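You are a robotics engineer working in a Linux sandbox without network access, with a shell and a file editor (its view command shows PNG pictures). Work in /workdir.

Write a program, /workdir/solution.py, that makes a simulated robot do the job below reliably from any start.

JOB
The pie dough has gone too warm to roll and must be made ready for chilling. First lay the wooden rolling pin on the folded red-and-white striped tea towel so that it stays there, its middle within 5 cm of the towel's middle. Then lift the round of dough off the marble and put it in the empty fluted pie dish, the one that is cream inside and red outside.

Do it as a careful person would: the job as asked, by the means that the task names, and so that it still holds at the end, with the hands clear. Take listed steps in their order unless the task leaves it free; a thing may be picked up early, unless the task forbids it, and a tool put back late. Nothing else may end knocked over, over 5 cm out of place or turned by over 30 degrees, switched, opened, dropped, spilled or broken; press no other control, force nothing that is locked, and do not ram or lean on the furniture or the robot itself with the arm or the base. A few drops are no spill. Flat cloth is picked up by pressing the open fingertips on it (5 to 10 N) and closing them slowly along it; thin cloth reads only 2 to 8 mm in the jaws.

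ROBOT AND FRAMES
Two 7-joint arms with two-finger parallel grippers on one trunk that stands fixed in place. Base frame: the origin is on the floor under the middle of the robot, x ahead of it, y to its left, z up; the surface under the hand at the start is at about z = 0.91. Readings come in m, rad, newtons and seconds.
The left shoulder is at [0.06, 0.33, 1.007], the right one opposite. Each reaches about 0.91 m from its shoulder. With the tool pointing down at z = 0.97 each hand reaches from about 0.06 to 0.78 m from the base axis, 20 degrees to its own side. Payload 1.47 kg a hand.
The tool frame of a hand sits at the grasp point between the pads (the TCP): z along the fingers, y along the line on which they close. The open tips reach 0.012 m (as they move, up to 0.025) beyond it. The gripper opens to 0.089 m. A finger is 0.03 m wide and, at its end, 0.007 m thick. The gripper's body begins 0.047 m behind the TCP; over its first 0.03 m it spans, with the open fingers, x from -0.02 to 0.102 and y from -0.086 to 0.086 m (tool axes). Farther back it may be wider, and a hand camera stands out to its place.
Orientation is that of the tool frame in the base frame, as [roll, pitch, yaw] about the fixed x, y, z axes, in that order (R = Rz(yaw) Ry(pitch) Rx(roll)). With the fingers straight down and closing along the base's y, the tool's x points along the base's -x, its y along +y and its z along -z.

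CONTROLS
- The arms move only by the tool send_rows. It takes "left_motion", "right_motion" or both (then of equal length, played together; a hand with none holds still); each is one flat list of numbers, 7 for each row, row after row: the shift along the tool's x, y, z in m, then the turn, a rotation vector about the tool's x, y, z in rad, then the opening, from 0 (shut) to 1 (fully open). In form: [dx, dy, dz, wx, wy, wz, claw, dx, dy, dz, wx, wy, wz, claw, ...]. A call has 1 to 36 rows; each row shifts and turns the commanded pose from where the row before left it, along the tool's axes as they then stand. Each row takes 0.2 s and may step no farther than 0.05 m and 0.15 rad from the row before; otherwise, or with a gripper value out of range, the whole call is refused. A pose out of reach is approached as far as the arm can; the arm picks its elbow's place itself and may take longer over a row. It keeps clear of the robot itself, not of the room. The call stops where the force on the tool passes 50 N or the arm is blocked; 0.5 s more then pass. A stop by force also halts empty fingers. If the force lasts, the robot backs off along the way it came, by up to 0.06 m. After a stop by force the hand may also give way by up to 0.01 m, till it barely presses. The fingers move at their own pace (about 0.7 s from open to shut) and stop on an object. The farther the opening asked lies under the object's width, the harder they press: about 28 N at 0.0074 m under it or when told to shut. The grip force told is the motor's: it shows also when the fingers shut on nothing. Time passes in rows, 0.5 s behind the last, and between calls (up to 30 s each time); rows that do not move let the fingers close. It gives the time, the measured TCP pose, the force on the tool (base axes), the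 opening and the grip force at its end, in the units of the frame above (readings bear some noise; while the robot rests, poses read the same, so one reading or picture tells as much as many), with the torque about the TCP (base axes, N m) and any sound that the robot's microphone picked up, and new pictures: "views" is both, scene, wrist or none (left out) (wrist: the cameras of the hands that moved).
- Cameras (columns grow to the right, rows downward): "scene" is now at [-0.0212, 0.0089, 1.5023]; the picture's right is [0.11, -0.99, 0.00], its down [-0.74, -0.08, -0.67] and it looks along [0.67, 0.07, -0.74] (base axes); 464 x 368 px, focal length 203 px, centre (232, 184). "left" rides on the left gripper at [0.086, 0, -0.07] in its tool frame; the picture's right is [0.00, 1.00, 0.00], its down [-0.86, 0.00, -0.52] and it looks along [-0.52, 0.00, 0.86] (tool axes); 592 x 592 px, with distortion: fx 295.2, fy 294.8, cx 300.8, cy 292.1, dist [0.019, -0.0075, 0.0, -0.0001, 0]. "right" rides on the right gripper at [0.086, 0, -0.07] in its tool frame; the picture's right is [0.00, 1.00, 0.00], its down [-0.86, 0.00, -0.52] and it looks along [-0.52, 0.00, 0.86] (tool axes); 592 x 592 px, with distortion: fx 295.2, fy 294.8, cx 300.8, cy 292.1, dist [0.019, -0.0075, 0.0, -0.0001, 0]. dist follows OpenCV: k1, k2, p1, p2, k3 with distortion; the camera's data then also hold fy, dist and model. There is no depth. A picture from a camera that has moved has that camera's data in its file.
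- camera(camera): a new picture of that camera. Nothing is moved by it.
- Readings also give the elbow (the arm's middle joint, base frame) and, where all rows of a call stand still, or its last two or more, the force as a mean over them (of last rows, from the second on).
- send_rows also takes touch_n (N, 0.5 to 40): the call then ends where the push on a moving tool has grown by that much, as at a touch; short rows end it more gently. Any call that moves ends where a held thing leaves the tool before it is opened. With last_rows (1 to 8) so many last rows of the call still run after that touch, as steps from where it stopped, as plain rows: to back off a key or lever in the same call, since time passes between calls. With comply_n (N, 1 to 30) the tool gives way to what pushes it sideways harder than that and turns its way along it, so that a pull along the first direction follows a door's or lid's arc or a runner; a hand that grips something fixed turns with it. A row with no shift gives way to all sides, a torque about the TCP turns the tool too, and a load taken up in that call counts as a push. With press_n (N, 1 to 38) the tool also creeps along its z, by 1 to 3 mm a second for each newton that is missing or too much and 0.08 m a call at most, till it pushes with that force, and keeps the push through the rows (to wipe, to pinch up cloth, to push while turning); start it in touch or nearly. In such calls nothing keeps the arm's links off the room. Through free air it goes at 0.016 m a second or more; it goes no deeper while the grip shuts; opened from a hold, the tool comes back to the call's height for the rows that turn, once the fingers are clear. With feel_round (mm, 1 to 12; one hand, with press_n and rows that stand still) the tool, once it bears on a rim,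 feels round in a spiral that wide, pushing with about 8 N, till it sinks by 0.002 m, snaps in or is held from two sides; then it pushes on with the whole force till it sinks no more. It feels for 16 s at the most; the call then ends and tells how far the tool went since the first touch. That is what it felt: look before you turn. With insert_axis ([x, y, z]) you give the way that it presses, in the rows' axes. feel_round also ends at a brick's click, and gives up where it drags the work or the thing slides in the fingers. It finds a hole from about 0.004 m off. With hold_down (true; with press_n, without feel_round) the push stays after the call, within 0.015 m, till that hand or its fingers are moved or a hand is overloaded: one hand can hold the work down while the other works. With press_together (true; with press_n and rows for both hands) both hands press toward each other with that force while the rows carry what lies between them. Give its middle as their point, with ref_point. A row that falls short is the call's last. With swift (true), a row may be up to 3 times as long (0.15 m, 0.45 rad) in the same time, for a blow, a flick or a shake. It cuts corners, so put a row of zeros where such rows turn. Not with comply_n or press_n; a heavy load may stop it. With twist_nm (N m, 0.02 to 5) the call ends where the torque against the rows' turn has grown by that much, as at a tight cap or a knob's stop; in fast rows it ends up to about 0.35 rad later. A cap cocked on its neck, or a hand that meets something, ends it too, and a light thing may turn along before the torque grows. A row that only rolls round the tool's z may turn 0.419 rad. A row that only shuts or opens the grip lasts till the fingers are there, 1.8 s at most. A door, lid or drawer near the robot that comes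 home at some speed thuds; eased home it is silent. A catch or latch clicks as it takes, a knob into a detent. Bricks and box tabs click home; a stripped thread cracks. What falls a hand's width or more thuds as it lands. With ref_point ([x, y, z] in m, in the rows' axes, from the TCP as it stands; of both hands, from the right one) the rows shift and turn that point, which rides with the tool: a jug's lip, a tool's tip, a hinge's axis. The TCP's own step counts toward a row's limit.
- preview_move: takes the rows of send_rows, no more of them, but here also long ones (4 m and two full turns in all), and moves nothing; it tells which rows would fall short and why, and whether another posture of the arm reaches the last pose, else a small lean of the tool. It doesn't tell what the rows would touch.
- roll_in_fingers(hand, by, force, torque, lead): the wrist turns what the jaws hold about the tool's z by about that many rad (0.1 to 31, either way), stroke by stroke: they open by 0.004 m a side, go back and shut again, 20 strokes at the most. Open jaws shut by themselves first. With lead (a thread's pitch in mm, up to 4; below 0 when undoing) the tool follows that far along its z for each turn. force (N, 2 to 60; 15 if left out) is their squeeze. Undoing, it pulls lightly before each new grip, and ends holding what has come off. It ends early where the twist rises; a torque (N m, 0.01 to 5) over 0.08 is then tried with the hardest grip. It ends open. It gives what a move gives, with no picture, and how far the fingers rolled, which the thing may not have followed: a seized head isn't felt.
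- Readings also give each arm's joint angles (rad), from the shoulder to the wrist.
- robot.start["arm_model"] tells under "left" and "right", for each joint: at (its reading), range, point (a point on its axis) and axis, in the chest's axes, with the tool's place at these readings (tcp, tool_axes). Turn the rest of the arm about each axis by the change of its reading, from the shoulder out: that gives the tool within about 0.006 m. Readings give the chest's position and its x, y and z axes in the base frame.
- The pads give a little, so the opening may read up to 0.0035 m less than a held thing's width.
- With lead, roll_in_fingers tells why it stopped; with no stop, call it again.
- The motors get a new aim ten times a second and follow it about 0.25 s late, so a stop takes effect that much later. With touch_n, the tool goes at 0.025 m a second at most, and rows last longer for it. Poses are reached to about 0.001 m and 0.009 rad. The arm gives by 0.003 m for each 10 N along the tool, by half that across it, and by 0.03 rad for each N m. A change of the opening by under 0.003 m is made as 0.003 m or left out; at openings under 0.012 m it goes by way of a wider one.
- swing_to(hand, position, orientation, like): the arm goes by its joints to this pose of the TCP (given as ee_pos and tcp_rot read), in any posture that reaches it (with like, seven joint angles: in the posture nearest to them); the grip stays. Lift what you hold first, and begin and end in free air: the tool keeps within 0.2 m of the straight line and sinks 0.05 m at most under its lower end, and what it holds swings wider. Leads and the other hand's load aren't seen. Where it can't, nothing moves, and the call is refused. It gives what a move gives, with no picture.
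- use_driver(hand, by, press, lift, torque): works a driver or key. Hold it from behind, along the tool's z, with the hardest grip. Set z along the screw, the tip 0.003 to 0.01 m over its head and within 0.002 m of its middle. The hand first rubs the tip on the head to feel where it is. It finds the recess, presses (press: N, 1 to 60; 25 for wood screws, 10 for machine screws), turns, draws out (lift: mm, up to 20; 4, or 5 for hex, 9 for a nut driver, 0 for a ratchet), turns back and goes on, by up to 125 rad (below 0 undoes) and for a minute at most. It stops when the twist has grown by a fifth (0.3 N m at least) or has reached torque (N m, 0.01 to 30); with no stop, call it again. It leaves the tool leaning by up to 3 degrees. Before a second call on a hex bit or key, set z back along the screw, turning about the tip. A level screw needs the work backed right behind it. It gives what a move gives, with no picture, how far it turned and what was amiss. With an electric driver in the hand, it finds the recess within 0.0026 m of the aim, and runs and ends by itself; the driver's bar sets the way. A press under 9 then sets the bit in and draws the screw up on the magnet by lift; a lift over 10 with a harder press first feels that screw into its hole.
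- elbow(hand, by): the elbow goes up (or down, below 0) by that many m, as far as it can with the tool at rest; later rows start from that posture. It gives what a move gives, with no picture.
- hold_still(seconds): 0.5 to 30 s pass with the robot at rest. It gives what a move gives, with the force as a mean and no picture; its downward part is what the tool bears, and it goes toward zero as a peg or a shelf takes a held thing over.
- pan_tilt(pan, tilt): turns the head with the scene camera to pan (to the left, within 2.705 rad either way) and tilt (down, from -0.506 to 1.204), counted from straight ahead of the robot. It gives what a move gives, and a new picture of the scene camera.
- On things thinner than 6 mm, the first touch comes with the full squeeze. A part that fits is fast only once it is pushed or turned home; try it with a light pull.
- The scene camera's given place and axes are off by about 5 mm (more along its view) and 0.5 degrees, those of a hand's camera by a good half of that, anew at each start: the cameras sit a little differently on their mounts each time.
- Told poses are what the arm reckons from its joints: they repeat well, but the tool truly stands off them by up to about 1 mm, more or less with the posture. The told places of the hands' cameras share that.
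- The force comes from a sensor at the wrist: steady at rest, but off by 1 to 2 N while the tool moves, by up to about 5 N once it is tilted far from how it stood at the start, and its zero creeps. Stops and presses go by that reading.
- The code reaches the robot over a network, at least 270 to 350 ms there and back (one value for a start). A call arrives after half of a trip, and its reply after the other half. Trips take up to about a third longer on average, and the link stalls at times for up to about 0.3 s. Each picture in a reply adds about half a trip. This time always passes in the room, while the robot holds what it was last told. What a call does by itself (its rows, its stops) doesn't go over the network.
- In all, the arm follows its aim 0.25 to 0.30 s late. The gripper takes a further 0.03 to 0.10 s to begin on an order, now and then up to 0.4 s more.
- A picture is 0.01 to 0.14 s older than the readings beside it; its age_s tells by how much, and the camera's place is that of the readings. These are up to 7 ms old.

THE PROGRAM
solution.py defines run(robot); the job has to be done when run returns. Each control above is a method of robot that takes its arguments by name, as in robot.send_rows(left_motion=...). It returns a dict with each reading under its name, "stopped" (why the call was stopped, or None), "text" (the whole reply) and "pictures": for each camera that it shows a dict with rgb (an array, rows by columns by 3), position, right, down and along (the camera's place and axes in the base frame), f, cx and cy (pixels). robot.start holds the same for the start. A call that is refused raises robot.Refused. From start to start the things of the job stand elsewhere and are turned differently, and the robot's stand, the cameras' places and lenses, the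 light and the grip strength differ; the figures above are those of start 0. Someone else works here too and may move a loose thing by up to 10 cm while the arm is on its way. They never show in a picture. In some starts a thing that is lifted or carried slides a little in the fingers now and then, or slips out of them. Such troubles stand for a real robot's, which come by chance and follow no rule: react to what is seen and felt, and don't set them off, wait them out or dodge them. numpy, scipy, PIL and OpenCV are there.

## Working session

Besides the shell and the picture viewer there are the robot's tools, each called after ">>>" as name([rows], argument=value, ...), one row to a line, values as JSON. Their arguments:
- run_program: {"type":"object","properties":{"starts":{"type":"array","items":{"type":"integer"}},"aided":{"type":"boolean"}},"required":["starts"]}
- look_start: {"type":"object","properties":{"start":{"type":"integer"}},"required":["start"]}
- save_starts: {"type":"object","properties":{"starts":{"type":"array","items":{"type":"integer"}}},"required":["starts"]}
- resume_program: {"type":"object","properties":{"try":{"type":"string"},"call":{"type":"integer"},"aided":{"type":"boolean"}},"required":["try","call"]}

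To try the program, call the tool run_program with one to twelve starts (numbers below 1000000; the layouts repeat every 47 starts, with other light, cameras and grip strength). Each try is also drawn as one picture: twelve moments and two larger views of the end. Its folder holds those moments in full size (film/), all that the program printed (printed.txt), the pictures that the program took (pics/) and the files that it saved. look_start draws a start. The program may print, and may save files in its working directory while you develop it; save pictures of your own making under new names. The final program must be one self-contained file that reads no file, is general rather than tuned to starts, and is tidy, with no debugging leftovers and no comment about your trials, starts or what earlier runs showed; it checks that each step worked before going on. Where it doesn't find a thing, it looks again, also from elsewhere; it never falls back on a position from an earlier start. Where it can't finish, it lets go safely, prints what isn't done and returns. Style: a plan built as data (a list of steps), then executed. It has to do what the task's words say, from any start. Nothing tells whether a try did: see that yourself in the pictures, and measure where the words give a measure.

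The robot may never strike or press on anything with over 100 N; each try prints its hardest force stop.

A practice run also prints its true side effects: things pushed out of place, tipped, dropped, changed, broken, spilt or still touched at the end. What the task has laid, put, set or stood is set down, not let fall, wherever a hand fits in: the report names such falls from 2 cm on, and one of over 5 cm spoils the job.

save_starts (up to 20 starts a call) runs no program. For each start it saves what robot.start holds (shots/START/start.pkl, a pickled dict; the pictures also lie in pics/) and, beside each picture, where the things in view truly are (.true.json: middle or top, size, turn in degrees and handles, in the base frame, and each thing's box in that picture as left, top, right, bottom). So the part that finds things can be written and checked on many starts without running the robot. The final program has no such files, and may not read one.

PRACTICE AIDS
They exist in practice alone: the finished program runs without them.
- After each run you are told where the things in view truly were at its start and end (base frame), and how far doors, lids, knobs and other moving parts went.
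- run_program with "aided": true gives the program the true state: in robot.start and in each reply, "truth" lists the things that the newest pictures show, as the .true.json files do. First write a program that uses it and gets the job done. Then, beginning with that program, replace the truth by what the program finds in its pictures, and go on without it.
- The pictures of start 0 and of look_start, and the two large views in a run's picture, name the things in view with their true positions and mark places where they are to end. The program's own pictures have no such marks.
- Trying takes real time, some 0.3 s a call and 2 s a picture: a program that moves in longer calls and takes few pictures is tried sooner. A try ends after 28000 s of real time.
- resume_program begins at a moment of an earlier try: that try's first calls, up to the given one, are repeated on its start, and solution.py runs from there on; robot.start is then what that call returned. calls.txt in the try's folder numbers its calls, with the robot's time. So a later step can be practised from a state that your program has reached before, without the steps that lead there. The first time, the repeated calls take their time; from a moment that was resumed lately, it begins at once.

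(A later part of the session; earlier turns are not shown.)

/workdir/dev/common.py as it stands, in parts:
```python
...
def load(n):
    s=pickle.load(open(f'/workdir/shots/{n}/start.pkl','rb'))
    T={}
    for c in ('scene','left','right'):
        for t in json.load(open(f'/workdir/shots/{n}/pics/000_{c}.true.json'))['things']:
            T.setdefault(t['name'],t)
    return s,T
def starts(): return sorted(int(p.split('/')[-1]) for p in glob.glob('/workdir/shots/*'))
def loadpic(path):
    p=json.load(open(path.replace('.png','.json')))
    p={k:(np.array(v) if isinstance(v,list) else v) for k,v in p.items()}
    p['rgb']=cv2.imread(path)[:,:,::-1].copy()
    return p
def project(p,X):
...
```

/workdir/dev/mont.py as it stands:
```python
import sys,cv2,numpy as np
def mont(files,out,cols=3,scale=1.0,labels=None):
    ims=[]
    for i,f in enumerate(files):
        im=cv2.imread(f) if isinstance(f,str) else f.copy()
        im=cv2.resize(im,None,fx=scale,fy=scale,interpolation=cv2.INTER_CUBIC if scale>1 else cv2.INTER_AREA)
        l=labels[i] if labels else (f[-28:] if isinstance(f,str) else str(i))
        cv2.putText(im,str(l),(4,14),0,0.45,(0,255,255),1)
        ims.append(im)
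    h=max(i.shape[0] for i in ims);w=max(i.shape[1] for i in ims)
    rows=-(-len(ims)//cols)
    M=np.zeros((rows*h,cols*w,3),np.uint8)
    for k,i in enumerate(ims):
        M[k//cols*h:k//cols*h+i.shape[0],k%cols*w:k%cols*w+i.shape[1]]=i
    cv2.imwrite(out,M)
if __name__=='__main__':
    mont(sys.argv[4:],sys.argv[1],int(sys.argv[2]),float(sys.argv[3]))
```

View /workdir/dev/m1.png

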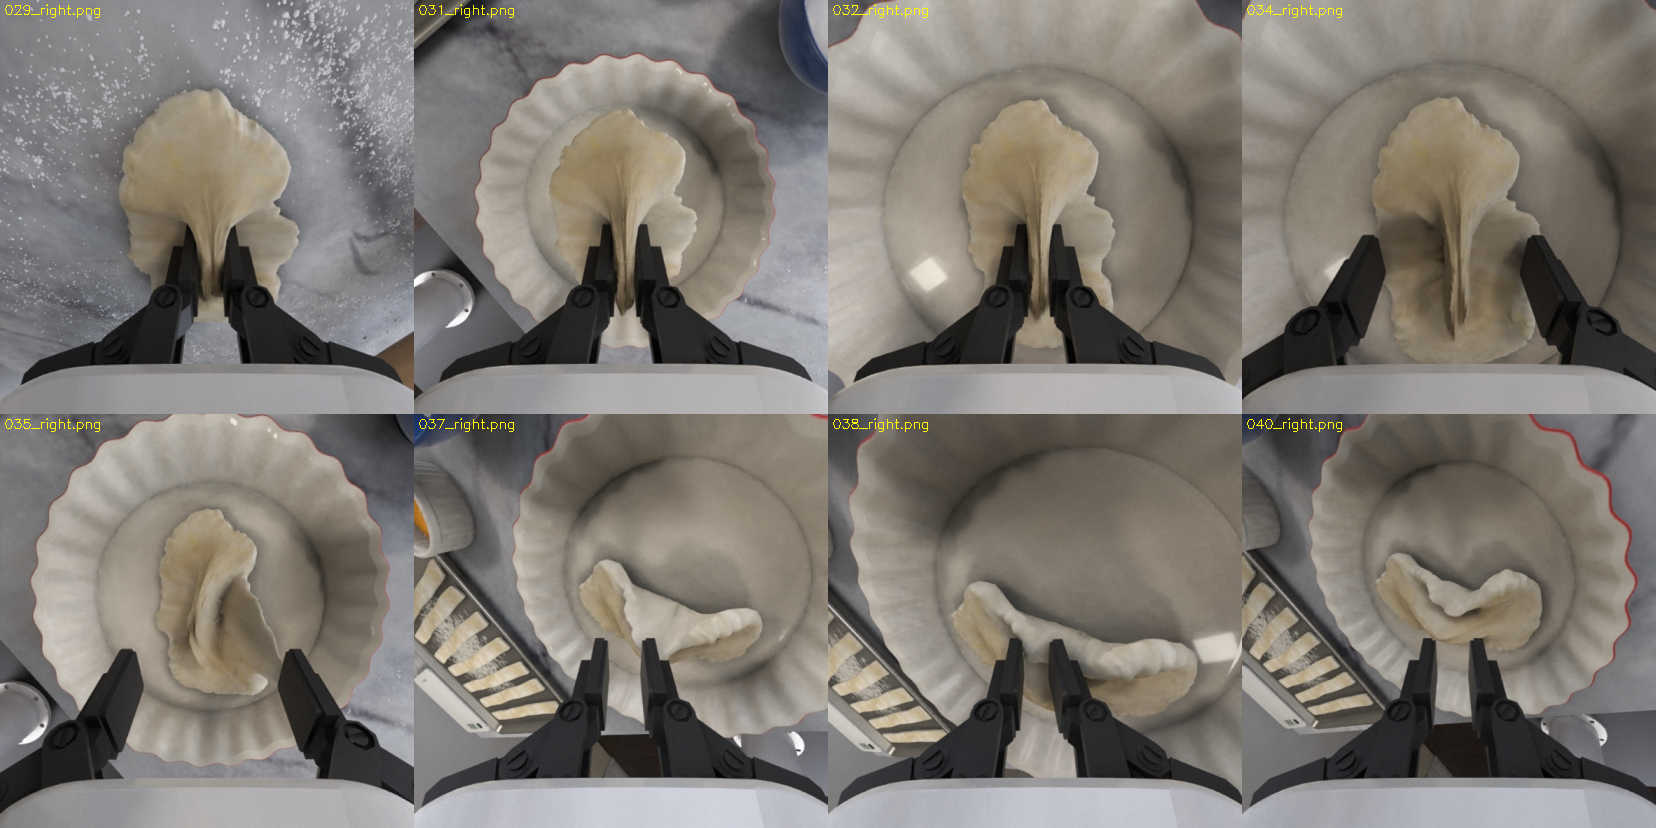

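```bash
cd /workdir && cat > dev/t3.py <<'E'
import sys;sys.path.insert(0,'dev')
from common import *
np.set_printoptions(precision=2,suppress=True,linewidth=220)
def samp(p,X):
    uv=project(p,X);ok=np.isfinite(uv).all(1)&(uv[:,0]>0)&(uv[:,1]>0)&(uv[:,0]<p['rgb'].shape[1]-1)&(uv[:,1]<p['rgb'].shape[0]-1)
    uv=uv[ok].round().astype(int)
    im=cv2.GaussianBlur(p['rgb'].astype(np.float32),(0,0),.8)[uv[:,1],uv[:,0]]+6
    return np.c_[np.log(im[:,0]/im[:,1]),np.log(im[:,1]/im[:,2]),im.mean(1)]
rng=np.random.default_rng(0)
def disc(c,r0,r1,z,a0=0,a1=6.283):
    a=rng.uniform(a0,a1,400);r=np.sqrt(rng.uniform(r0**2,r1**2,400));return np.c_[c[0]+r*np.cos(a),c[1]+r*np.sin(a),np.full(400,z)]
for c in ('scene','left','right'):
  print(c,'marble(a,b,L) sd | pin | dough | dish floor | dish wall | towel red')
  for n in starts()[::2]:
    s,T=load(n);p=s['pictures'][c];d=np.array(T['pie dough']['centre'])
    m=samp(p,np.c_[rng.uniform(-.24,-.07,600)+d[0],rng.uniform(-.25,.2,600)+d[1],np.full(600,.91)])
    m0=np.median(m,0)
    pc=np.array(T['rolling pin']['centre']);t=rng.uniform(-.2,.2,300)
    f=lambda X:(np.median(samp(p,X),0)-[m0[0],m0[1],0])/[1,1,m0[2]] if len(samp(p,X)) else None
    tw=samp(p,disc(T['folded tea towel']['centre'],0,.07,.927))
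    di=T['pie dish']['centre']
    print(str(n).rjust(2),m0,(m[:,:2].std(0)*100).round(1),f(pc+np.c_[t*.03,t,t*.07]),f(disc(d,.04,.05,.922,2.6,3.7)),f(disc(di,0,.07,.917)),f(disc(di,.1,.115,.945)),np.percentile(tw[:,0],80).round(2) if len(tw) else None)
E
python3 dev/t3.py 2>&1 | grep -v Warn
```

```text
scene marble(a,b,L) sd | pin | dough | dish floor | dish wall | towel red
 0 [ -0.03  -0.08 122.59] [0.8 1. ] [0.21 0.25 0.84] [0.08 0.17 0.97] [0.04 0.1  1.35] [0.05 0.11 1.1 ] 0.4
 2 [  0.01  -0.07 131.38] [0.5 0.7] [0.18 0.19 0.78] [0.08 0.17 0.68] [0.03 0.09 1.17] [0.03 0.09 1.16] 0.39
 4 [  0.02  -0.04 135.84] [0.6 0.6] [0.19 0.23 0.79] [0.07 0.17 0.82] [0.03 0.09 1.19] [0.04 0.1  1.18] 0.4
 6 [  0.02  -0.02 124.05] [0.8 0.8] [0.19 0.23 0.8 ] [0.08 0.18 0.81] [0.04 0.09 1.19] [0.04 0.09 1.16] 0.45
 8 [  0.01  -0.05 135.59] [0.6 0.7] [0.2  0.23 0.7 ] [0.06 0.12 0.81] [0.04 0.1  1.14] [0.04 0.1  1.01] 0.44
11 [  0.05   0.04 165.77] [0.5 0.5] [0.18 0.2  0.62] [0.02 0.07 0.8 ] [0.04 0.09 1.13] [0.02 0.06 0.7 ] 0.58
13 [ -0.06  -0.14 124.53] [1.  1.1] [0.19 0.21 0.9 ] [0.09 0.19 0.85] [0.05 0.1  1.26] [0.05 0.1  1.22] 0.25
15 [ -0.02  -0.02 158.  ] [0.4 0.7] [0.2  0.23 0.85] [0.07 0.17 0.96] [0.04 0.1  1.37] [0.04 0.09 1.19] 0.63
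17 [  0.01  -0.05 149.95] [0.7 0.9] [0.19 0.22 0.79] [0.06 0.14 0.92] [0.03 0.1  1.28] [0.04 0.09 1.06] 0.61
19 [ -0.03  -0.09 142.43] [0.6 0.8] [0.19 0.24 0.88] [0.1  0.2  0.73] [0.04 0.09 1.29] [0.04 0.1  1.14] 0.52
21 [  0.02   0.03 164.74] [0.7 0.8] [0.18 0.21 0.77] [0.08 0.18 0.72] [0.03 0.07 1.25] [0.03 0.08 1.1 ] 0.37
23 [  0.04  -0.01 147.19] [0.6 0.6] [0.21 0.23 0.71] [0.09 0.18 0.71] [0.04 0.09 1.17] [0.05 0.09 0.98] 0.64
25 [  0.    -0.02 155.79] [0.6 0.7] [0.18 0.24 0.91] [0.04 0.12 1.06] [0.03 0.08 1.31] [0.04 0.09 1.09] 0.51
27 [  0.04  -0.05 134.73] [0.6 0.7] [0.2  0.25 0.81] [0.05 0.15 0.94] [0.03 0.09 1.22] [0.04 0.1  1.06] 0.46
29 [  0.02  -0.   148.22] [0.5 0.6] [0.19 0.21 0.75] [0.07 0.16 0.76] [0.03 0.09 1.24] [0.04 0.09 1.12] 0.39
left marble(a,b,L) sd | pin | dough | dish floor | dish wall | towel red
 0 [ -0.06  -0.09 127.5 ] [0.5 0.9] [0.21 0.24 0.84] [0.08 0.19 1.  ] [0.04 0.1  1.34] [0.04 0.11 1.06] 0.55
 2 [  0.    -0.06 133.99] [0.7 0.9] [0.2  0.23 0.77] [0.08 0.18 0.84] [0.03 0.09 1.21] [0.04 0.1  1.04] 0.68
 4 [  0.03  -0.01 151.03] [0.5 0.7] [0.2  0.24 0.77] [0.08 0.19 0.92] [0.03 0.09 1.19] [0.04 0.1  0.98] 0.05
 6 [  0.01  -0.02 164.87] [0.5 0.6] [0.19 0.21 0.75] [0.08 0.19 0.93] [0.04 0.09 1.19] [0.04 0.1  1.01] 0.57
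 8 [ -0.01  -0.06 137.53] [0.7 0.9] [0.2  0.24 0.7 ] [0.09 0.19 0.89] [0.04 0.1  1.15] [0.04 0.1  0.95] 0.02
11 [ -0.06  -0.02 170.43] [0.5 0.8] [0.18 0.21 0.63] [-0.01  0.01  0.23] [0.03 0.08 1.12] [0.04 0.09 0.84] 0.55
13 [  0.01  -0.06 116.74] [0.9 1. ] [0.18 0.21 0.81] [0.11 0.22 0.95] [0.04 0.11 1.31] [0.04 0.11 1.13] 0.64
15 [ -0.05  -0.06 145.35] [0.7 1. ] [0.17 0.21 0.89] [0.09 0.22 0.99] [0.04 0.1  1.42] [0.04 0.11 1.14] 0.52
17 [  0.03  -0.02 146.29] [0.7 0.9] [0.2  0.24 0.8 ] [0.08 0.19 1.02] [0.04 0.1  1.35] [0.03 0.1  1.09] 0.71
19 [ -0.03  -0.1  128.73] [0.4 1. ] [0.18 0.2  0.83] [0.09 0.2  0.93] [0.04 0.1  1.27] [0.04 0.1  1.12] 0.66
21 [ -0.     0.   147.85] [0.5 0.5] [0.16 0.19 0.78] [0.07 0.18 0.88] [0.03 0.09 1.16] [0.03 0.09 1.07] 0.32
23 [  0.06  -0.01 159.58] [0.7 0.6] [0.21 0.24 0.65] [0.07 0.17 0.86] [0.04 0.09 1.18] [0.04 0.1  0.94] 0.69
25 [  0.01  -0.02 133.09] [0.6 0.8] [0.18 0.23 0.92] [0.08 0.18 1.1 ] [0.03 0.09 1.33] [0.04 0.1  1.08] 0.04
27 [ -0.    -0.07 124.29] [0.7 1. ] [0.19 0.24 0.86] [0.08 0.21 1.  ] [0.03 0.09 1.26] [0.04 0.1  1.07] 0.63
29 [  0.03   0.   157.27] [0.6 0.6] [0.2  0.22 0.72] [0.07 0.18 0.89] [0.03 0.09 1.24] [0.04 0.09 1.01] 0.61
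right marble(a,b,L) sd | pin | dough | dish floor | dish wall | towel red
 0 [ -0.03  -0.06 157.89] [0.5 0.9] [0.19 0.23 0.89] [0.09 0.19 1.  ] None None 0.48
 2 [  0.04  -0.04 144.51] [0.8 1. ] [0.18 0.19 0.87] [0.09 0.19 0.74] [0.04 0.09 1.18] [0.04 0.09 1.11] 0.71
 4 [  0.02  -0.04 152.44] [0.6 0.8] [0.17 0.21 0.87] [0.08 0.2  0.92] [0.04 0.09 1.02] [0.05 0.1  0.91] 0.69
 6 [ -0.03  -0.18 164.76] [0.8 0.8] [0.18 0.21 0.83] [0.08 0.2  0.89] [0.04 0.09 1.17] [0.05 0.11 0.93] 0.62
 8 [  0.01  -0.04 166.6 ] [0.6 0.7] [0.19 0.2  0.75] [0.07 0.18 0.91] None [0.06 0.11 0.78] 0.7
11 [  0.05   0.04 154.03] [0.5 0.4] [0.22 0.27 0.7 ] None None None None
13 [ -0.05  -0.09 131.59] [0.7 1. ] [0.18 0.2  0.76] [0.09 0.2  0.98] None None 0.6
15 [  0.    -0.02 151.04] [0.6 0.8] [0.18 0.24 0.95] [0.09 0.21 0.99] [0.04 0.1  1.3 ] [0.05 0.11 1.08] 0.71
17 [  0.04  -0.01 139.09] [0.8 0.9] [0.19 0.23 0.84] [0.08 0.19 1.03] [0.05 0.1  1.15] [0.05 0.1  0.96] 0.73
19 [ -0.02  -0.08 172.56] [0.7 0.7] [0.18 0.22 0.8 ] [0.08 0.19 0.92] [0.04 0.09 1.11] [0.05 0.1  0.95] 0.65
21 [  0.01   0.03 173.36] [0.6 0.9] [0.15 0.19 0.7 ] [0.04 0.12 0.89] None None 0.04
23 [  0.    -0.03 160.2 ] [0.8 0.9] [0.2  0.22 0.7 ] [0.08 0.2  0.88] [0.04 0.1  1.06] [0.06 0.11 0.9 ] 0.68
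25 [ -0.    -0.03 165.82] [0.5 0.7] [0.17 0.21 1.01] [0.07 0.18 1.12] None None 0.71
27 [  0.02  -0.07 142.31] [0.7 1. ] [0.18 0.24 0.9 ] [0.07 0.19 1.05] [0.04 0.09 1.23] [0.05 0.1  1.01] 0.7
29 [  0.01  -0.01 165.87] [0.7 0.8] [0.2  0.21 0.73] [0.06 0.15 0.88] [0.03 0.09 1.18] [0.04 0.09 0.87] 0.6
```

```bash
cd /workdir && mkdir -p src && cat > src/a_head.py <<'E'
"""Lay the rolling pin on the tea towel, then put the round of dough in the pie dish.

The job is the list PLAN at the end of this file. Each goal in it has its steps and a
check; a step that goes wrong raises Setback, and the goal is begun again from a new look.
Lengths are in metres and angles in radians, in the robot's base frame.
"""
from collections import namedtuple

import cv2
import numpy as np
from scipy.optimize import least_squares
from scipy.spatial.transform import Rotation

deg = np.radians
UP = np.array([0.0, 0.0, 1.0])
HANDS = ("left", "right")

# Sizes of the things.
COUNTER = 0.91
PIN_HALF, PIN_RADIUS, PIN_END_RADIUS = 0.25, 0.0205, 0.0145
TOWEL_SIDE, TOWEL_TOP = 0.16, COUNTER + 0.017
DOUGH_RADIUS, DOUGH_TOP = 0.06, COUNTER + 0.018
DISH_RADIUS, DISH_FLOOR, DISH_RIM = 0.123, COUNTER + 0.008, COUNTER + 0.045

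# Sizes of the robot.
JAWS = 0.0888
WRIST_BEHIND, WRIST_ASIDE, WRIST_REACH = 0.247, 0.076, 0.638
CAMERA_IN_TOOL = np.array([0.086, 0.0, -0.07])
CAMERA_PITCH = deg(31)
GRIPPER_BODY_ROW = 0.86

# The map of the counter: rows run along x, columns along y.
CELL = 0.004
MAP_X, MAP_Y = np.meshgrid(np.arange(0.15, 1.25, CELL), np.arange(-0.8, 0.8, CELL), indexing="ij")
MAP_CORNER = np.array([MAP_X[0, 0], MAP_Y[0, 0]])


class Setback(Exception):
    """A step did not work out."""


# ---------------------------------------------------------------- geometry

def wrap(angle):
    return (angle + np.pi) % (2 * np.pi) - np.pi


def heading(azimuth, rise=0.0):
    return np.array([np.cos(azimuth) * np.cos(rise), np.sin(azimuth) * np.cos(rise), np.sin(rise)])


def bearing(vector):
    return np.arctan2(vector[1], vector[0])


def at_height(point, z):
    return np.array([point[0], point[1], z])


def apart(a, b):
    """Distance between two places, seen from above."""
    return float(np.hypot(a[0] - b[0], a[1] - b[1]))


def tool_axes(azimuth, pitch=0.0):
    """Hand with its camera toward `azimuth` and its fingers leaning that way by `pitch`."""
    x, z = heading(azimuth, pitch), heading(azimuth, pitch - np.pi / 2)
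    return np.column_stack([x, np.cross(z, x), z])


def tip_length(opening):
    """How far the fingertips stand beyond the TCP; they swing on links as the jaws move."""
    return np.sqrt(0.055 ** 2 - (opening / 2 - 0.009) ** 2) - 0.030


def tip_depth(opening, pitch):
    """How far the lowest corner of the fingertips lies under the TCP."""
    return tip_length(opening) * np.cos(pitch) + 0.015 * abs(np.sin(pitch))


class Arm:
    """Kinematics of one arm."""

    def __init__(self, start, hand):
        model, chest = start["arm_model"][hand], np.array(start["chest position"])
        self.readings, self.ranges = np.array(model["at"]), np.array(model["range"])
        self.points, self.tcp = np.array(model["point"]) + chest, np.array(model["tcp"]) + chest
        self.axes = np.array(model["axis"]) / np.linalg.norm(model["axis"], axis=1)[:, None]
        self.tool = np.array(model["tool_axes"]).T
        self.shoulder = self.points[0]

    def forward(self, angles):
        """TCP, tool axes, and each joint's place and axis."""
        turns = Rotation.from_rotvec(self.axes * (np.asarray(angles) - self.readings)[:, None]).as_matrix()
        turned, shifted, points, axes = np.eye(3), np.zeros(3), [], []
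        for turn, point, axis in zip(turns, self.points, self.axes):
            points.append(turned @ point + shifted)
            axes.append(turned @ axis)
            shifted = shifted + turned @ (point - turn @ point)
            turned = turned @ turn
        return turned @ self.tcp + shifted, turned @ self.tool, np.array(points), np.array(axes)

    def posture(self, position, axes):
        """Joint angles for a pose, with the elbow up and the last joint near its middle."""
        sense, azimuth = self.axes[0, 2], bearing(position - self.shoulder)
        angles = np.array([sense * azimuth, 0.4, 0, 1.3, 0, 1.4, sense * wrap(azimuth - bearing(axes[:, 0]))])
        for _ in range(120):
            tcp, tool, points, joint_axes = self.forward(angles)
            error = np.r_[position - tcp, 0.3 * Rotation.from_matrix(axes @ tool.T).as_rotvec()]
            if np.linalg.norm(error) < 1e-3:
                return angles
            jacobian = np.r_[np.cross(joint_axes, tcp - points).T, 0.3 * joint_axes.T]
            jacobian[:, 2] = 0
            step = jacobian.T @ np.linalg.solve(jacobian @ jacobian.T + 1e-4 * np.eye(6), error)
            angles = np.clip(angles + step * min(1, 0.3 / np.abs(step).max()), *self.ranges.T)
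            angles[3] = max(angles[3], 0.42)
        return None

    def reaches(self, position, fingers):
        """Whether TCP places (..., 3) can be had with the fingers pointing along `fingers`."""
        back = position - WRIST_BEHIND * fingers - self.shoulder
        along = np.sum(back * fingers, axis=-1)
        across = np.sqrt(np.maximum(np.sum(back * back, axis=-1) - along ** 2, 0))
        return np.hypot(along, across - WRIST_ASIDE) < WRIST_REACH

    def capsules(self, angles):
        """The arm as (end, end, radius), to blank it out of pictures."""
        tcp, tool, points, _ = self.forward(angles)
        flange = tcp - 0.15 * tool[:, 2]
        return [(points[0], points[2], 0.08), (points[2], points[3], 0.08), (points[3], points[4], 0.11),
                (points[4], points[6], 0.06), (points[6], flange, 0.06), (flange, tcp - 0.08 * tool[:, 2], 0.06)]


E
cat > src/b_vision.py <<'E'
# ---------------------------------------------------------------- seeing

def disc(radius):
    size = 2 * int(round(radius)) + 1
    return cv2.getStructuringElement(cv2.MORPH_ELLIPSE, (size, size))


def morph(mask, operation, radius):
    return cv2.morphologyEx(mask.astype(np.uint8), operation, disc(radius)) > 0


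def grown(mask, radius):
    return morph(mask, cv2.MORPH_DILATE, radius)


def closed(mask, radius):
    return morph(mask, cv2.MORPH_CLOSE, radius)


def opened(mask, radius):
    return morph(mask, cv2.MORPH_OPEN, radius)


def blobs(mask, least):
    """The connected parts of a mask that have at least so many cells."""
    count, labels, stats, _ = cv2.connectedComponentsWithStats(mask.astype(np.uint8))
    return [labels == i for i in range(1, count) if stats[i, cv2.CC_STAT_AREA] >= least]


def within(point, radius):
    return np.hypot(MAP_X - point[0], MAP_Y - point[1]) < radius


def spread(cells):
    """Middle, direction of the long axis, length and width of some cells of the map."""
    points = np.c_[MAP_X[cells], MAP_Y[cells]]
    axes = np.linalg.eigh(np.cov(points.T))[1][:, ::-1]
    low, high = np.percentile(points @ axes, [0.5, 99.5], axis=0)
    return axes @ (low + high) / 2, bearing(axes[:, 0]), *(high - low)


class View:
    """A picture, with its pixels sorted by their colour against that of the marble."""

    def __init__(self, picture, tint=None, capsules=(), on_hand=False):
        self.position = np.array(picture["position"], float)
        self.axes = np.array([picture["right"], picture["down"], picture["along"]], float)
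        self.focal = np.array([picture["f"], picture.get("fy", picture["f"])])
        self.centre = np.array([picture["cx"], picture["cy"]])
        self.radial = np.array(picture.get("dist", np.zeros(5)))[:2]
        self.lookups = {}

        rgb = cv2.GaussianBlur(np.asarray(picture["rgb"], np.float32), (0, 0), 0.8) + 6
        redness, yellowness = np.log(rgb[..., 0] / rgb[..., 1]), np.log(rgb[..., 1] / rgb[..., 2])
        light = cv2.max(cv2.max(rgb[..., 0], rgb[..., 1]), rgb[..., 2])
        self.robot = self.cover(capsules, light.shape)
        if on_hand:
            self.robot[int(GRIPPER_BODY_ROW * len(light)):] = True

        sample = self.on_map(~self.robot & (light < 245), COUNTER)[::3, ::3]
        colours = np.column_stack([self.on_map(layer, COUNTER)[::3, ::3][sample]
                                   for layer in (redness, yellowness, light)])
        self.tint, level = self.marble_colour(colours, tint)
        self.redness, self.yellowness = redness - self.tint[0], yellowness - self.tint[1]

        red, yellow = self.redness, self.yellowness
        self.dark = (light < 0.42 * level) & ~self.robot
        lit = ~self.dark & ~self.robot
        self.red = lit & (red > 0.2) & (yellow < 0.45 * red)
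        self.wood = lit & ~self.red & (red > 0.095) & (yellow > 0.08) & (red > 0.58 * yellow)
        self.cream = lit & (yellow > 0.05) & (red < 0.58 * yellow + 0.015) & (red > -0.02) & ~self.wood
        self.doughy = self.cream & (yellow > 0.145)
        self.marble = lit & (np.abs(red) < 0.06) & (np.abs(yellow) < 0.05)
        self.blue = lit & (yellow < -0.15)

    @staticmethod
    def marble_colour(colours, tint):
        """The commonest tint (the one next to `tint`, if that is known) and its brightness."""
        if len(colours) < 50:
            return (np.zeros(2) if tint is None else tint), 140.0
        colours = colours[colours[:, 2] > 0.45 * np.percentile(colours[:, 2], 90)]
        if tint is None:
            tint = np.median(colours[:, :2], axis=0)
        for _ in range(5):
            near = np.hypot(*(colours[:, :2] - tint).T) < 0.04
            if near.mean() < 0.1:
                return tint, float(np.median(colours[:, 2]))
            tint = colours[near, :2].mean(axis=0)
        return tint, float(np.median(colours[near, 2]))

    def bulge(self, plane):
        square = np.minimum(np.sum(plane * plane, axis=-1, keepdims=True), 4)
        return 1 + self.radial[0] * square + self.radial[1] * square ** 2

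    def pixels(self, points):
        local = (points - self.position) @ self.axes.T
        plane = local[..., :2] / np.maximum(local[..., 2:], 1e-4)
        return np.clip(plane * self.bulge(plane) * self.focal + self.centre, -1e4, 1e4)

    def rays(self, pixels):
        plane = seen = (pixels - self.centre) / self.focal
        for _ in range(3):
            plane = seen / self.bulge(plane)
        rays = np.c_[plane, np.ones(len(plane))] @ self.axes
        return rays / np.linalg.norm(rays, axis=1)[:, None]

    def cover(self, capsules, shape):
        mask = np.zeros(shape, np.uint8)
        for start, end, radius in capsules:
            for point in np.linspace(start, end, 10):
                depth = (point - self.position) @ self.axes[2]
                if depth > 1.2 * radius:
                    size = self.focal[0] * radius * np.linalg.norm(point - self.position) / depth ** 2
                    cv2.circle(mask, tuple(int(v) for v in self.pixels(point)), int(min(size, 400)), 1, -1)
        return mask > 0

    def on_map(self, layer, height):
        """A layer of the picture, laid on the map as if all of it were at that height."""
        if height not in self.lookups:
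            cells = np.stack([MAP_X, MAP_Y, np.full_like(MAP_X, height)], axis=-1)
            self.lookups[height] = self.pixels(cells).astype(np.float32)
        laid = cv2.remap(layer.astype(np.float32), self.lookups[height], None, cv2.INTER_LINEAR)
        return laid > 0.5 if layer.dtype == bool else laid


def best_place(evidence, shape, allowed):
    """Where a shape takes in the most evidence, and how much, as a share of its area."""
    score = cv2.filter2D(evidence, -1, shape / shape.sum(), borderType=cv2.BORDER_CONSTANT)
    score[~allowed] = -1
    peak = np.unravel_index(np.argmax(score), score.shape)
    best = (score > score[peak] - 0.01) & within((MAP_X[peak], MAP_Y[peak]), 0.06)
    return float(score[peak]), np.array([MAP_X[best].mean(), MAP_Y[best].mean()])


def search_area(near):
    return np.ones(MAP_X.shape, bool) if near is None else within(near, 0.16)


def find_towel(view, near=None, least=0.6):
    """Middle of the square with red stripes, of which the share `least` must be in sight."""
    red = view.on_map(view.red, TOWEL_TOP)
    marble = view.on_map(view.marble, TOWEL_TOP)
    redness = np.clip(view.on_map(view.redness, TOWEL_TOP), 0, 0.6)
    striped = np.zeros_like(red)
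    for patch in blobs(closed(red, 0.016 / CELL), 60):
        inner = patch & ~grown(~patch, 2)
        slopes = np.stack([slope[inner] for slope in np.gradient(redness)])
        if inner.sum() > 20:
            weak, strong = np.linalg.eigvalsh(slopes @ slopes.T)
            if strong > 2.5 * weak and red[patch].mean() < 0.95:
                striped |= patch
    evidence = striped.astype(np.float32) - (marble & ~striped)
    fits = []
    offsets = np.arange(-30, 31) * CELL
    x, y = np.meshgrid(offsets, offsets, indexing="ij")
    for turn in deg(np.arange(0, 90, 6)):
        extent = np.maximum(abs(x * np.cos(turn) + y * np.sin(turn)), abs(y * np.cos(turn) - x * np.sin(turn)))
        fits.append(best_place(evidence, (extent < TOWEL_SIDE / 2).astype(np.float32), search_area(near)))
    score, middle = max(fits, key=lambda fit: fit[0])
    return at_height(middle, TOWEL_TOP) if score > least else None


def find_dish(view, near=None, least=0.55):
    """Middle of the cream-coloured round as wide as the dish's rim."""
    dough = grown(opened(view.on_map(view.doughy, DISH_RIM), 1), 2)
    inside = view.on_map(view.cream, DISH_RIM) & ~dough
    outside = view.on_map(view.marble | view.red | view.blue, DISH_RIM) & ~dough
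    evidence = inside.astype(np.float32) - (outside & ~closed(inside, 0.03 / CELL))
    score, middle = best_place(evidence, disc(DISH_RADIUS / CELL).astype(np.float32), search_area(near))
    return at_height(middle, DISH_FLOOR) if score > least else None


Dough = namedtuple("Dough", "middle azimuth")


def find_dough(view, dish=None, near=None):
    """The compact patch of dough colour that lies on its own, or in the dish."""
    height = DOUGH_TOP - 0.006
    doughy, pale = view.on_map(view.doughy, height), view.on_map(view.cream, height)
    if dish is not None:
        pale &= doughy | ~dish_shadow(view, dish, height)
    wood = view.on_map(view.wood, height)
    marble = view.on_map(view.marble, height)
    pale = opened(pale, 1)
    pale |= closed(pale, 0.05 / CELL) & grown(wood, 1)
    found = []
    for patch in blobs(closed(pale, 2), 0.002 / CELL ** 2):
        middle, azimuth, length, width = spread(patch)
        around = grown(patch, 5) & ~grown(patch, 2) & ~wood
        if dish is not None:
            around &= ~dish_shadow(view, dish, height)
        alone = around.sum() < 60 or marble[around].mean() > 0.5
        if alone and 0.07 < length < 0.22 and 0.03 < width < 0.16 and doughy[patch & ~wood].mean() > 0.3:
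            if near is None or apart(middle, near) < 0.2:
                found.append((doughy[patch].sum(), Dough(at_height(middle, DOUGH_TOP), azimuth)))
    return max(found, key=lambda entry: entry[0])[1] if found else None


def dish_shadow(view, dish, height):
    """The cells at that height that the dish covers in this view."""
    scale = (view.position[2] - height) / (view.position[2] - DISH_RIM)
    return within(view.position + (dish - view.position) * scale, (DISH_RADIUS + 0.012) * scale)


class Pin(namedtuple("Pin", "middle azimuth rise")):
    """The rolling pin; its axis points toward `azimuth` and climbs by `rise`."""

    def toward(self, azimuth):
        """The same pin, counted from the end that makes it point about that way."""
        if np.cos(azimuth - self.azimuth) >= 0:
            return self
        return Pin(self.middle, wrap(self.azimuth + np.pi), -self.rise)

    def miss(self, origin, rays):
        """By how much rays from `origin` pass outside the pin; below 0 where they hit it."""
        axis, offset = heading(self.azimuth, self.rise), origin - self.middle
        slant = rays @ axis
        along = (offset @ axis - slant * (rays @ offset)) / np.maximum(1 - slant ** 2, 1e-6)
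        depth = np.clip(along, -PIN_HALF, PIN_HALF) * slant - rays @ offset
        depths = depth[:, None] + np.linspace(-0.024, 0.024, 13)
        points = offset + depths[..., None] * rays[:, None]
        along = np.abs(points @ axis)
        aside = np.sqrt(np.maximum(np.sum(points * points, axis=-1) - along ** 2, 0))
        taper = (PIN_RADIUS - PIN_END_RADIUS) * (np.minimum(along, PIN_HALF) / PIN_HALF) ** 2
        return np.maximum(aside - PIN_RADIUS + taper, along - PIN_HALF).min(axis=1)


def find_pin(view, near=None):
    """Rough place of the long wooden thing."""
    height = COUNTER + 0.03
    found = []
    for patch in blobs(closed(opened(view.on_map(view.wood, height), 1), 0.02 / CELL), 0.005 / CELL ** 2):
        middle, azimuth, length, width = spread(patch)
        if 0.3 < length < 0.62 and 0.025 < width < 0.08 and (near is None or apart(middle, near) < 0.25):
            found.append((length, Pin(at_height(middle, height), azimuth, 0.0)))
    return max(found, key=lambda entry: entry[0])[1] if found else None


def outline(view, pin, slack):
    """Rays along the free edges of the wood that lies within `slack` of that pin."""
    wood = closed(opened(view.wood, 1), 2)
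    contours = cv2.findContours(wood.astype(np.uint8), cv2.RETR_EXTERNAL, cv2.CHAIN_APPROX_NONE)[0]
    pixels = np.concatenate([np.zeros((0, 2), int)] + [c[:, 0] for c in contours if len(c) > 40])
    hidden = grown(view.robot | opened(view.dark, 2), 4)
    hidden[:3] = hidden[-3:] = hidden[:, :3] = hidden[:, -3:] = True
    rays = view.rays(pixels[~hidden[pixels[:, 1], pixels[:, 0]]][::2])
    return rays[np.abs(pin.miss(view.position, rays)) < slack]


def fit_pin(views, guess, slack=0.025, leeway=(0.03, 0.03, 0.01, 0.3, 0.1)):
    """Fit the tapered pin to its outline in the views; None where the two do not agree."""
    edges = [(view, outline(view, guess, slack)) for view in views]
    if min(len(rays) for _, rays in edges) < 40:
        return None
    start = np.r_[guess.middle, guess.azimuth, guess.rise]

    def misfit(values):
        pin = Pin(values[:3], *values[3:])
        return np.concatenate([pin.miss(view.position, rays) * view.focal[0] * (rays @ view.axes[2]) ** -1
                               / np.maximum((pin.middle[2] - view.position[2]) / rays[:, 2], 0.05) + 0.5
                               for view, rays in edges])

    values = start
    for softness in (4.0, 1.0):
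        values = least_squares(lambda v: np.r_[misfit(v), (v - start) / leeway], values, loss="cauchy",
                               f_scale=softness, x_scale=(0.01, 0.01, 0.01, 0.05, 0.05), max_nfev=20).x
    agreeing = np.mean(np.abs(misfit(values)) < 2.5)
    return Pin(values[:3], *values[3:]) if agreeing > 0.6 else None


def find_clutter(view, pin, towel):
    """Map of how far each cell is from the things that a low-held pin could knock."""
    height = DISH_RIM - 0.01
    wood = grown(view.wood, 2)
    things = opened(view.on_map((view.dark | view.blue | view.cream | view.red) & ~wood, height), 1)
    things = opened(closed(things, 0.012 / CELL), 0.012 / CELL)
    things &= ~within(towel, 0.14) | opened(closed(view.on_map(view.dark, height), 3), 3)
    things &= ~within(pin.middle, 0.15)
    return cv2.distanceTransform((~things).astype(np.uint8), cv2.DIST_L2, 5) * CELL


E
cat > dev/t4.py <<'E'
import sys,time;sys.path.insert(0,'dev')
from common import *
from mont import mont
exec(open('src/a_head.py').read()+open('src/b_vision.py').read())
def colour(v):
    im=np.zeros(v.red.shape+(3,),np.uint8)+60
    for m,c in ((v.marble,(170,170,170)),(v.dark,(0,0,0)),(v.robot,(120,0,120)),(v.red,(0,0,255)),(v.wood,(0,110,200)),(v.cream,(200,255,200)),(v.doughy,(0,255,255)),(v.blue,(255,0,0))): im[m]=c
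    return im
if __name__=='__main__':
    ims=[]
    for f in ('004_start15/pics/000_scene','008_start15/pics/037_scene','004_start15/pics/004_scene','004_start15/pics/005_right','004_start15/pics/007_right','004_start15/pics/012_right','004_start15/pics/018_right','009_start15/pics/032_right','009_start15/pics/040_right'):
        p=loadpic('runs/'+f+'.png');t=time.time();v=View(p,None if 'scene' in f else np.array([0,-.02]),on_hand='scene' not in f);print(f,v.tint,time.time()-t)
        ims.append(colour(v))
    mont(ims,'dev/m1.png',3,.8)
E
python3 dev/t4.py
```

```text
004_start15/pics/000_scene [-0.01785145 -0.01589786] 0.02731633186340332
008_start15/pics/037_scene [-0.02278923 -0.03095958] 0.0161130428314209
004_start15/pics/004_scene [-0.02332785 -0.02800574] 0.011874914169311523
004_start15/pics/005_right [-0.00070069 -0.02506564] 0.02251291275024414
004_start15/pics/007_right [ 0.00443802 -0.02111896] 0.01435995101928711
004_start15/pics/012_right [-0.00539938 -0.03266688] 0.013052701950073242
004_start15/pics/018_right [-0.00328132 -0.02649259] 0.010956525802612305
009_start15/pics/032_right [ 0.00503382 -0.01867489] 0.012023687362670898
009_start15/pics/040_right [ 0.0028819  -0.02329974] 0.01445150375366211
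```

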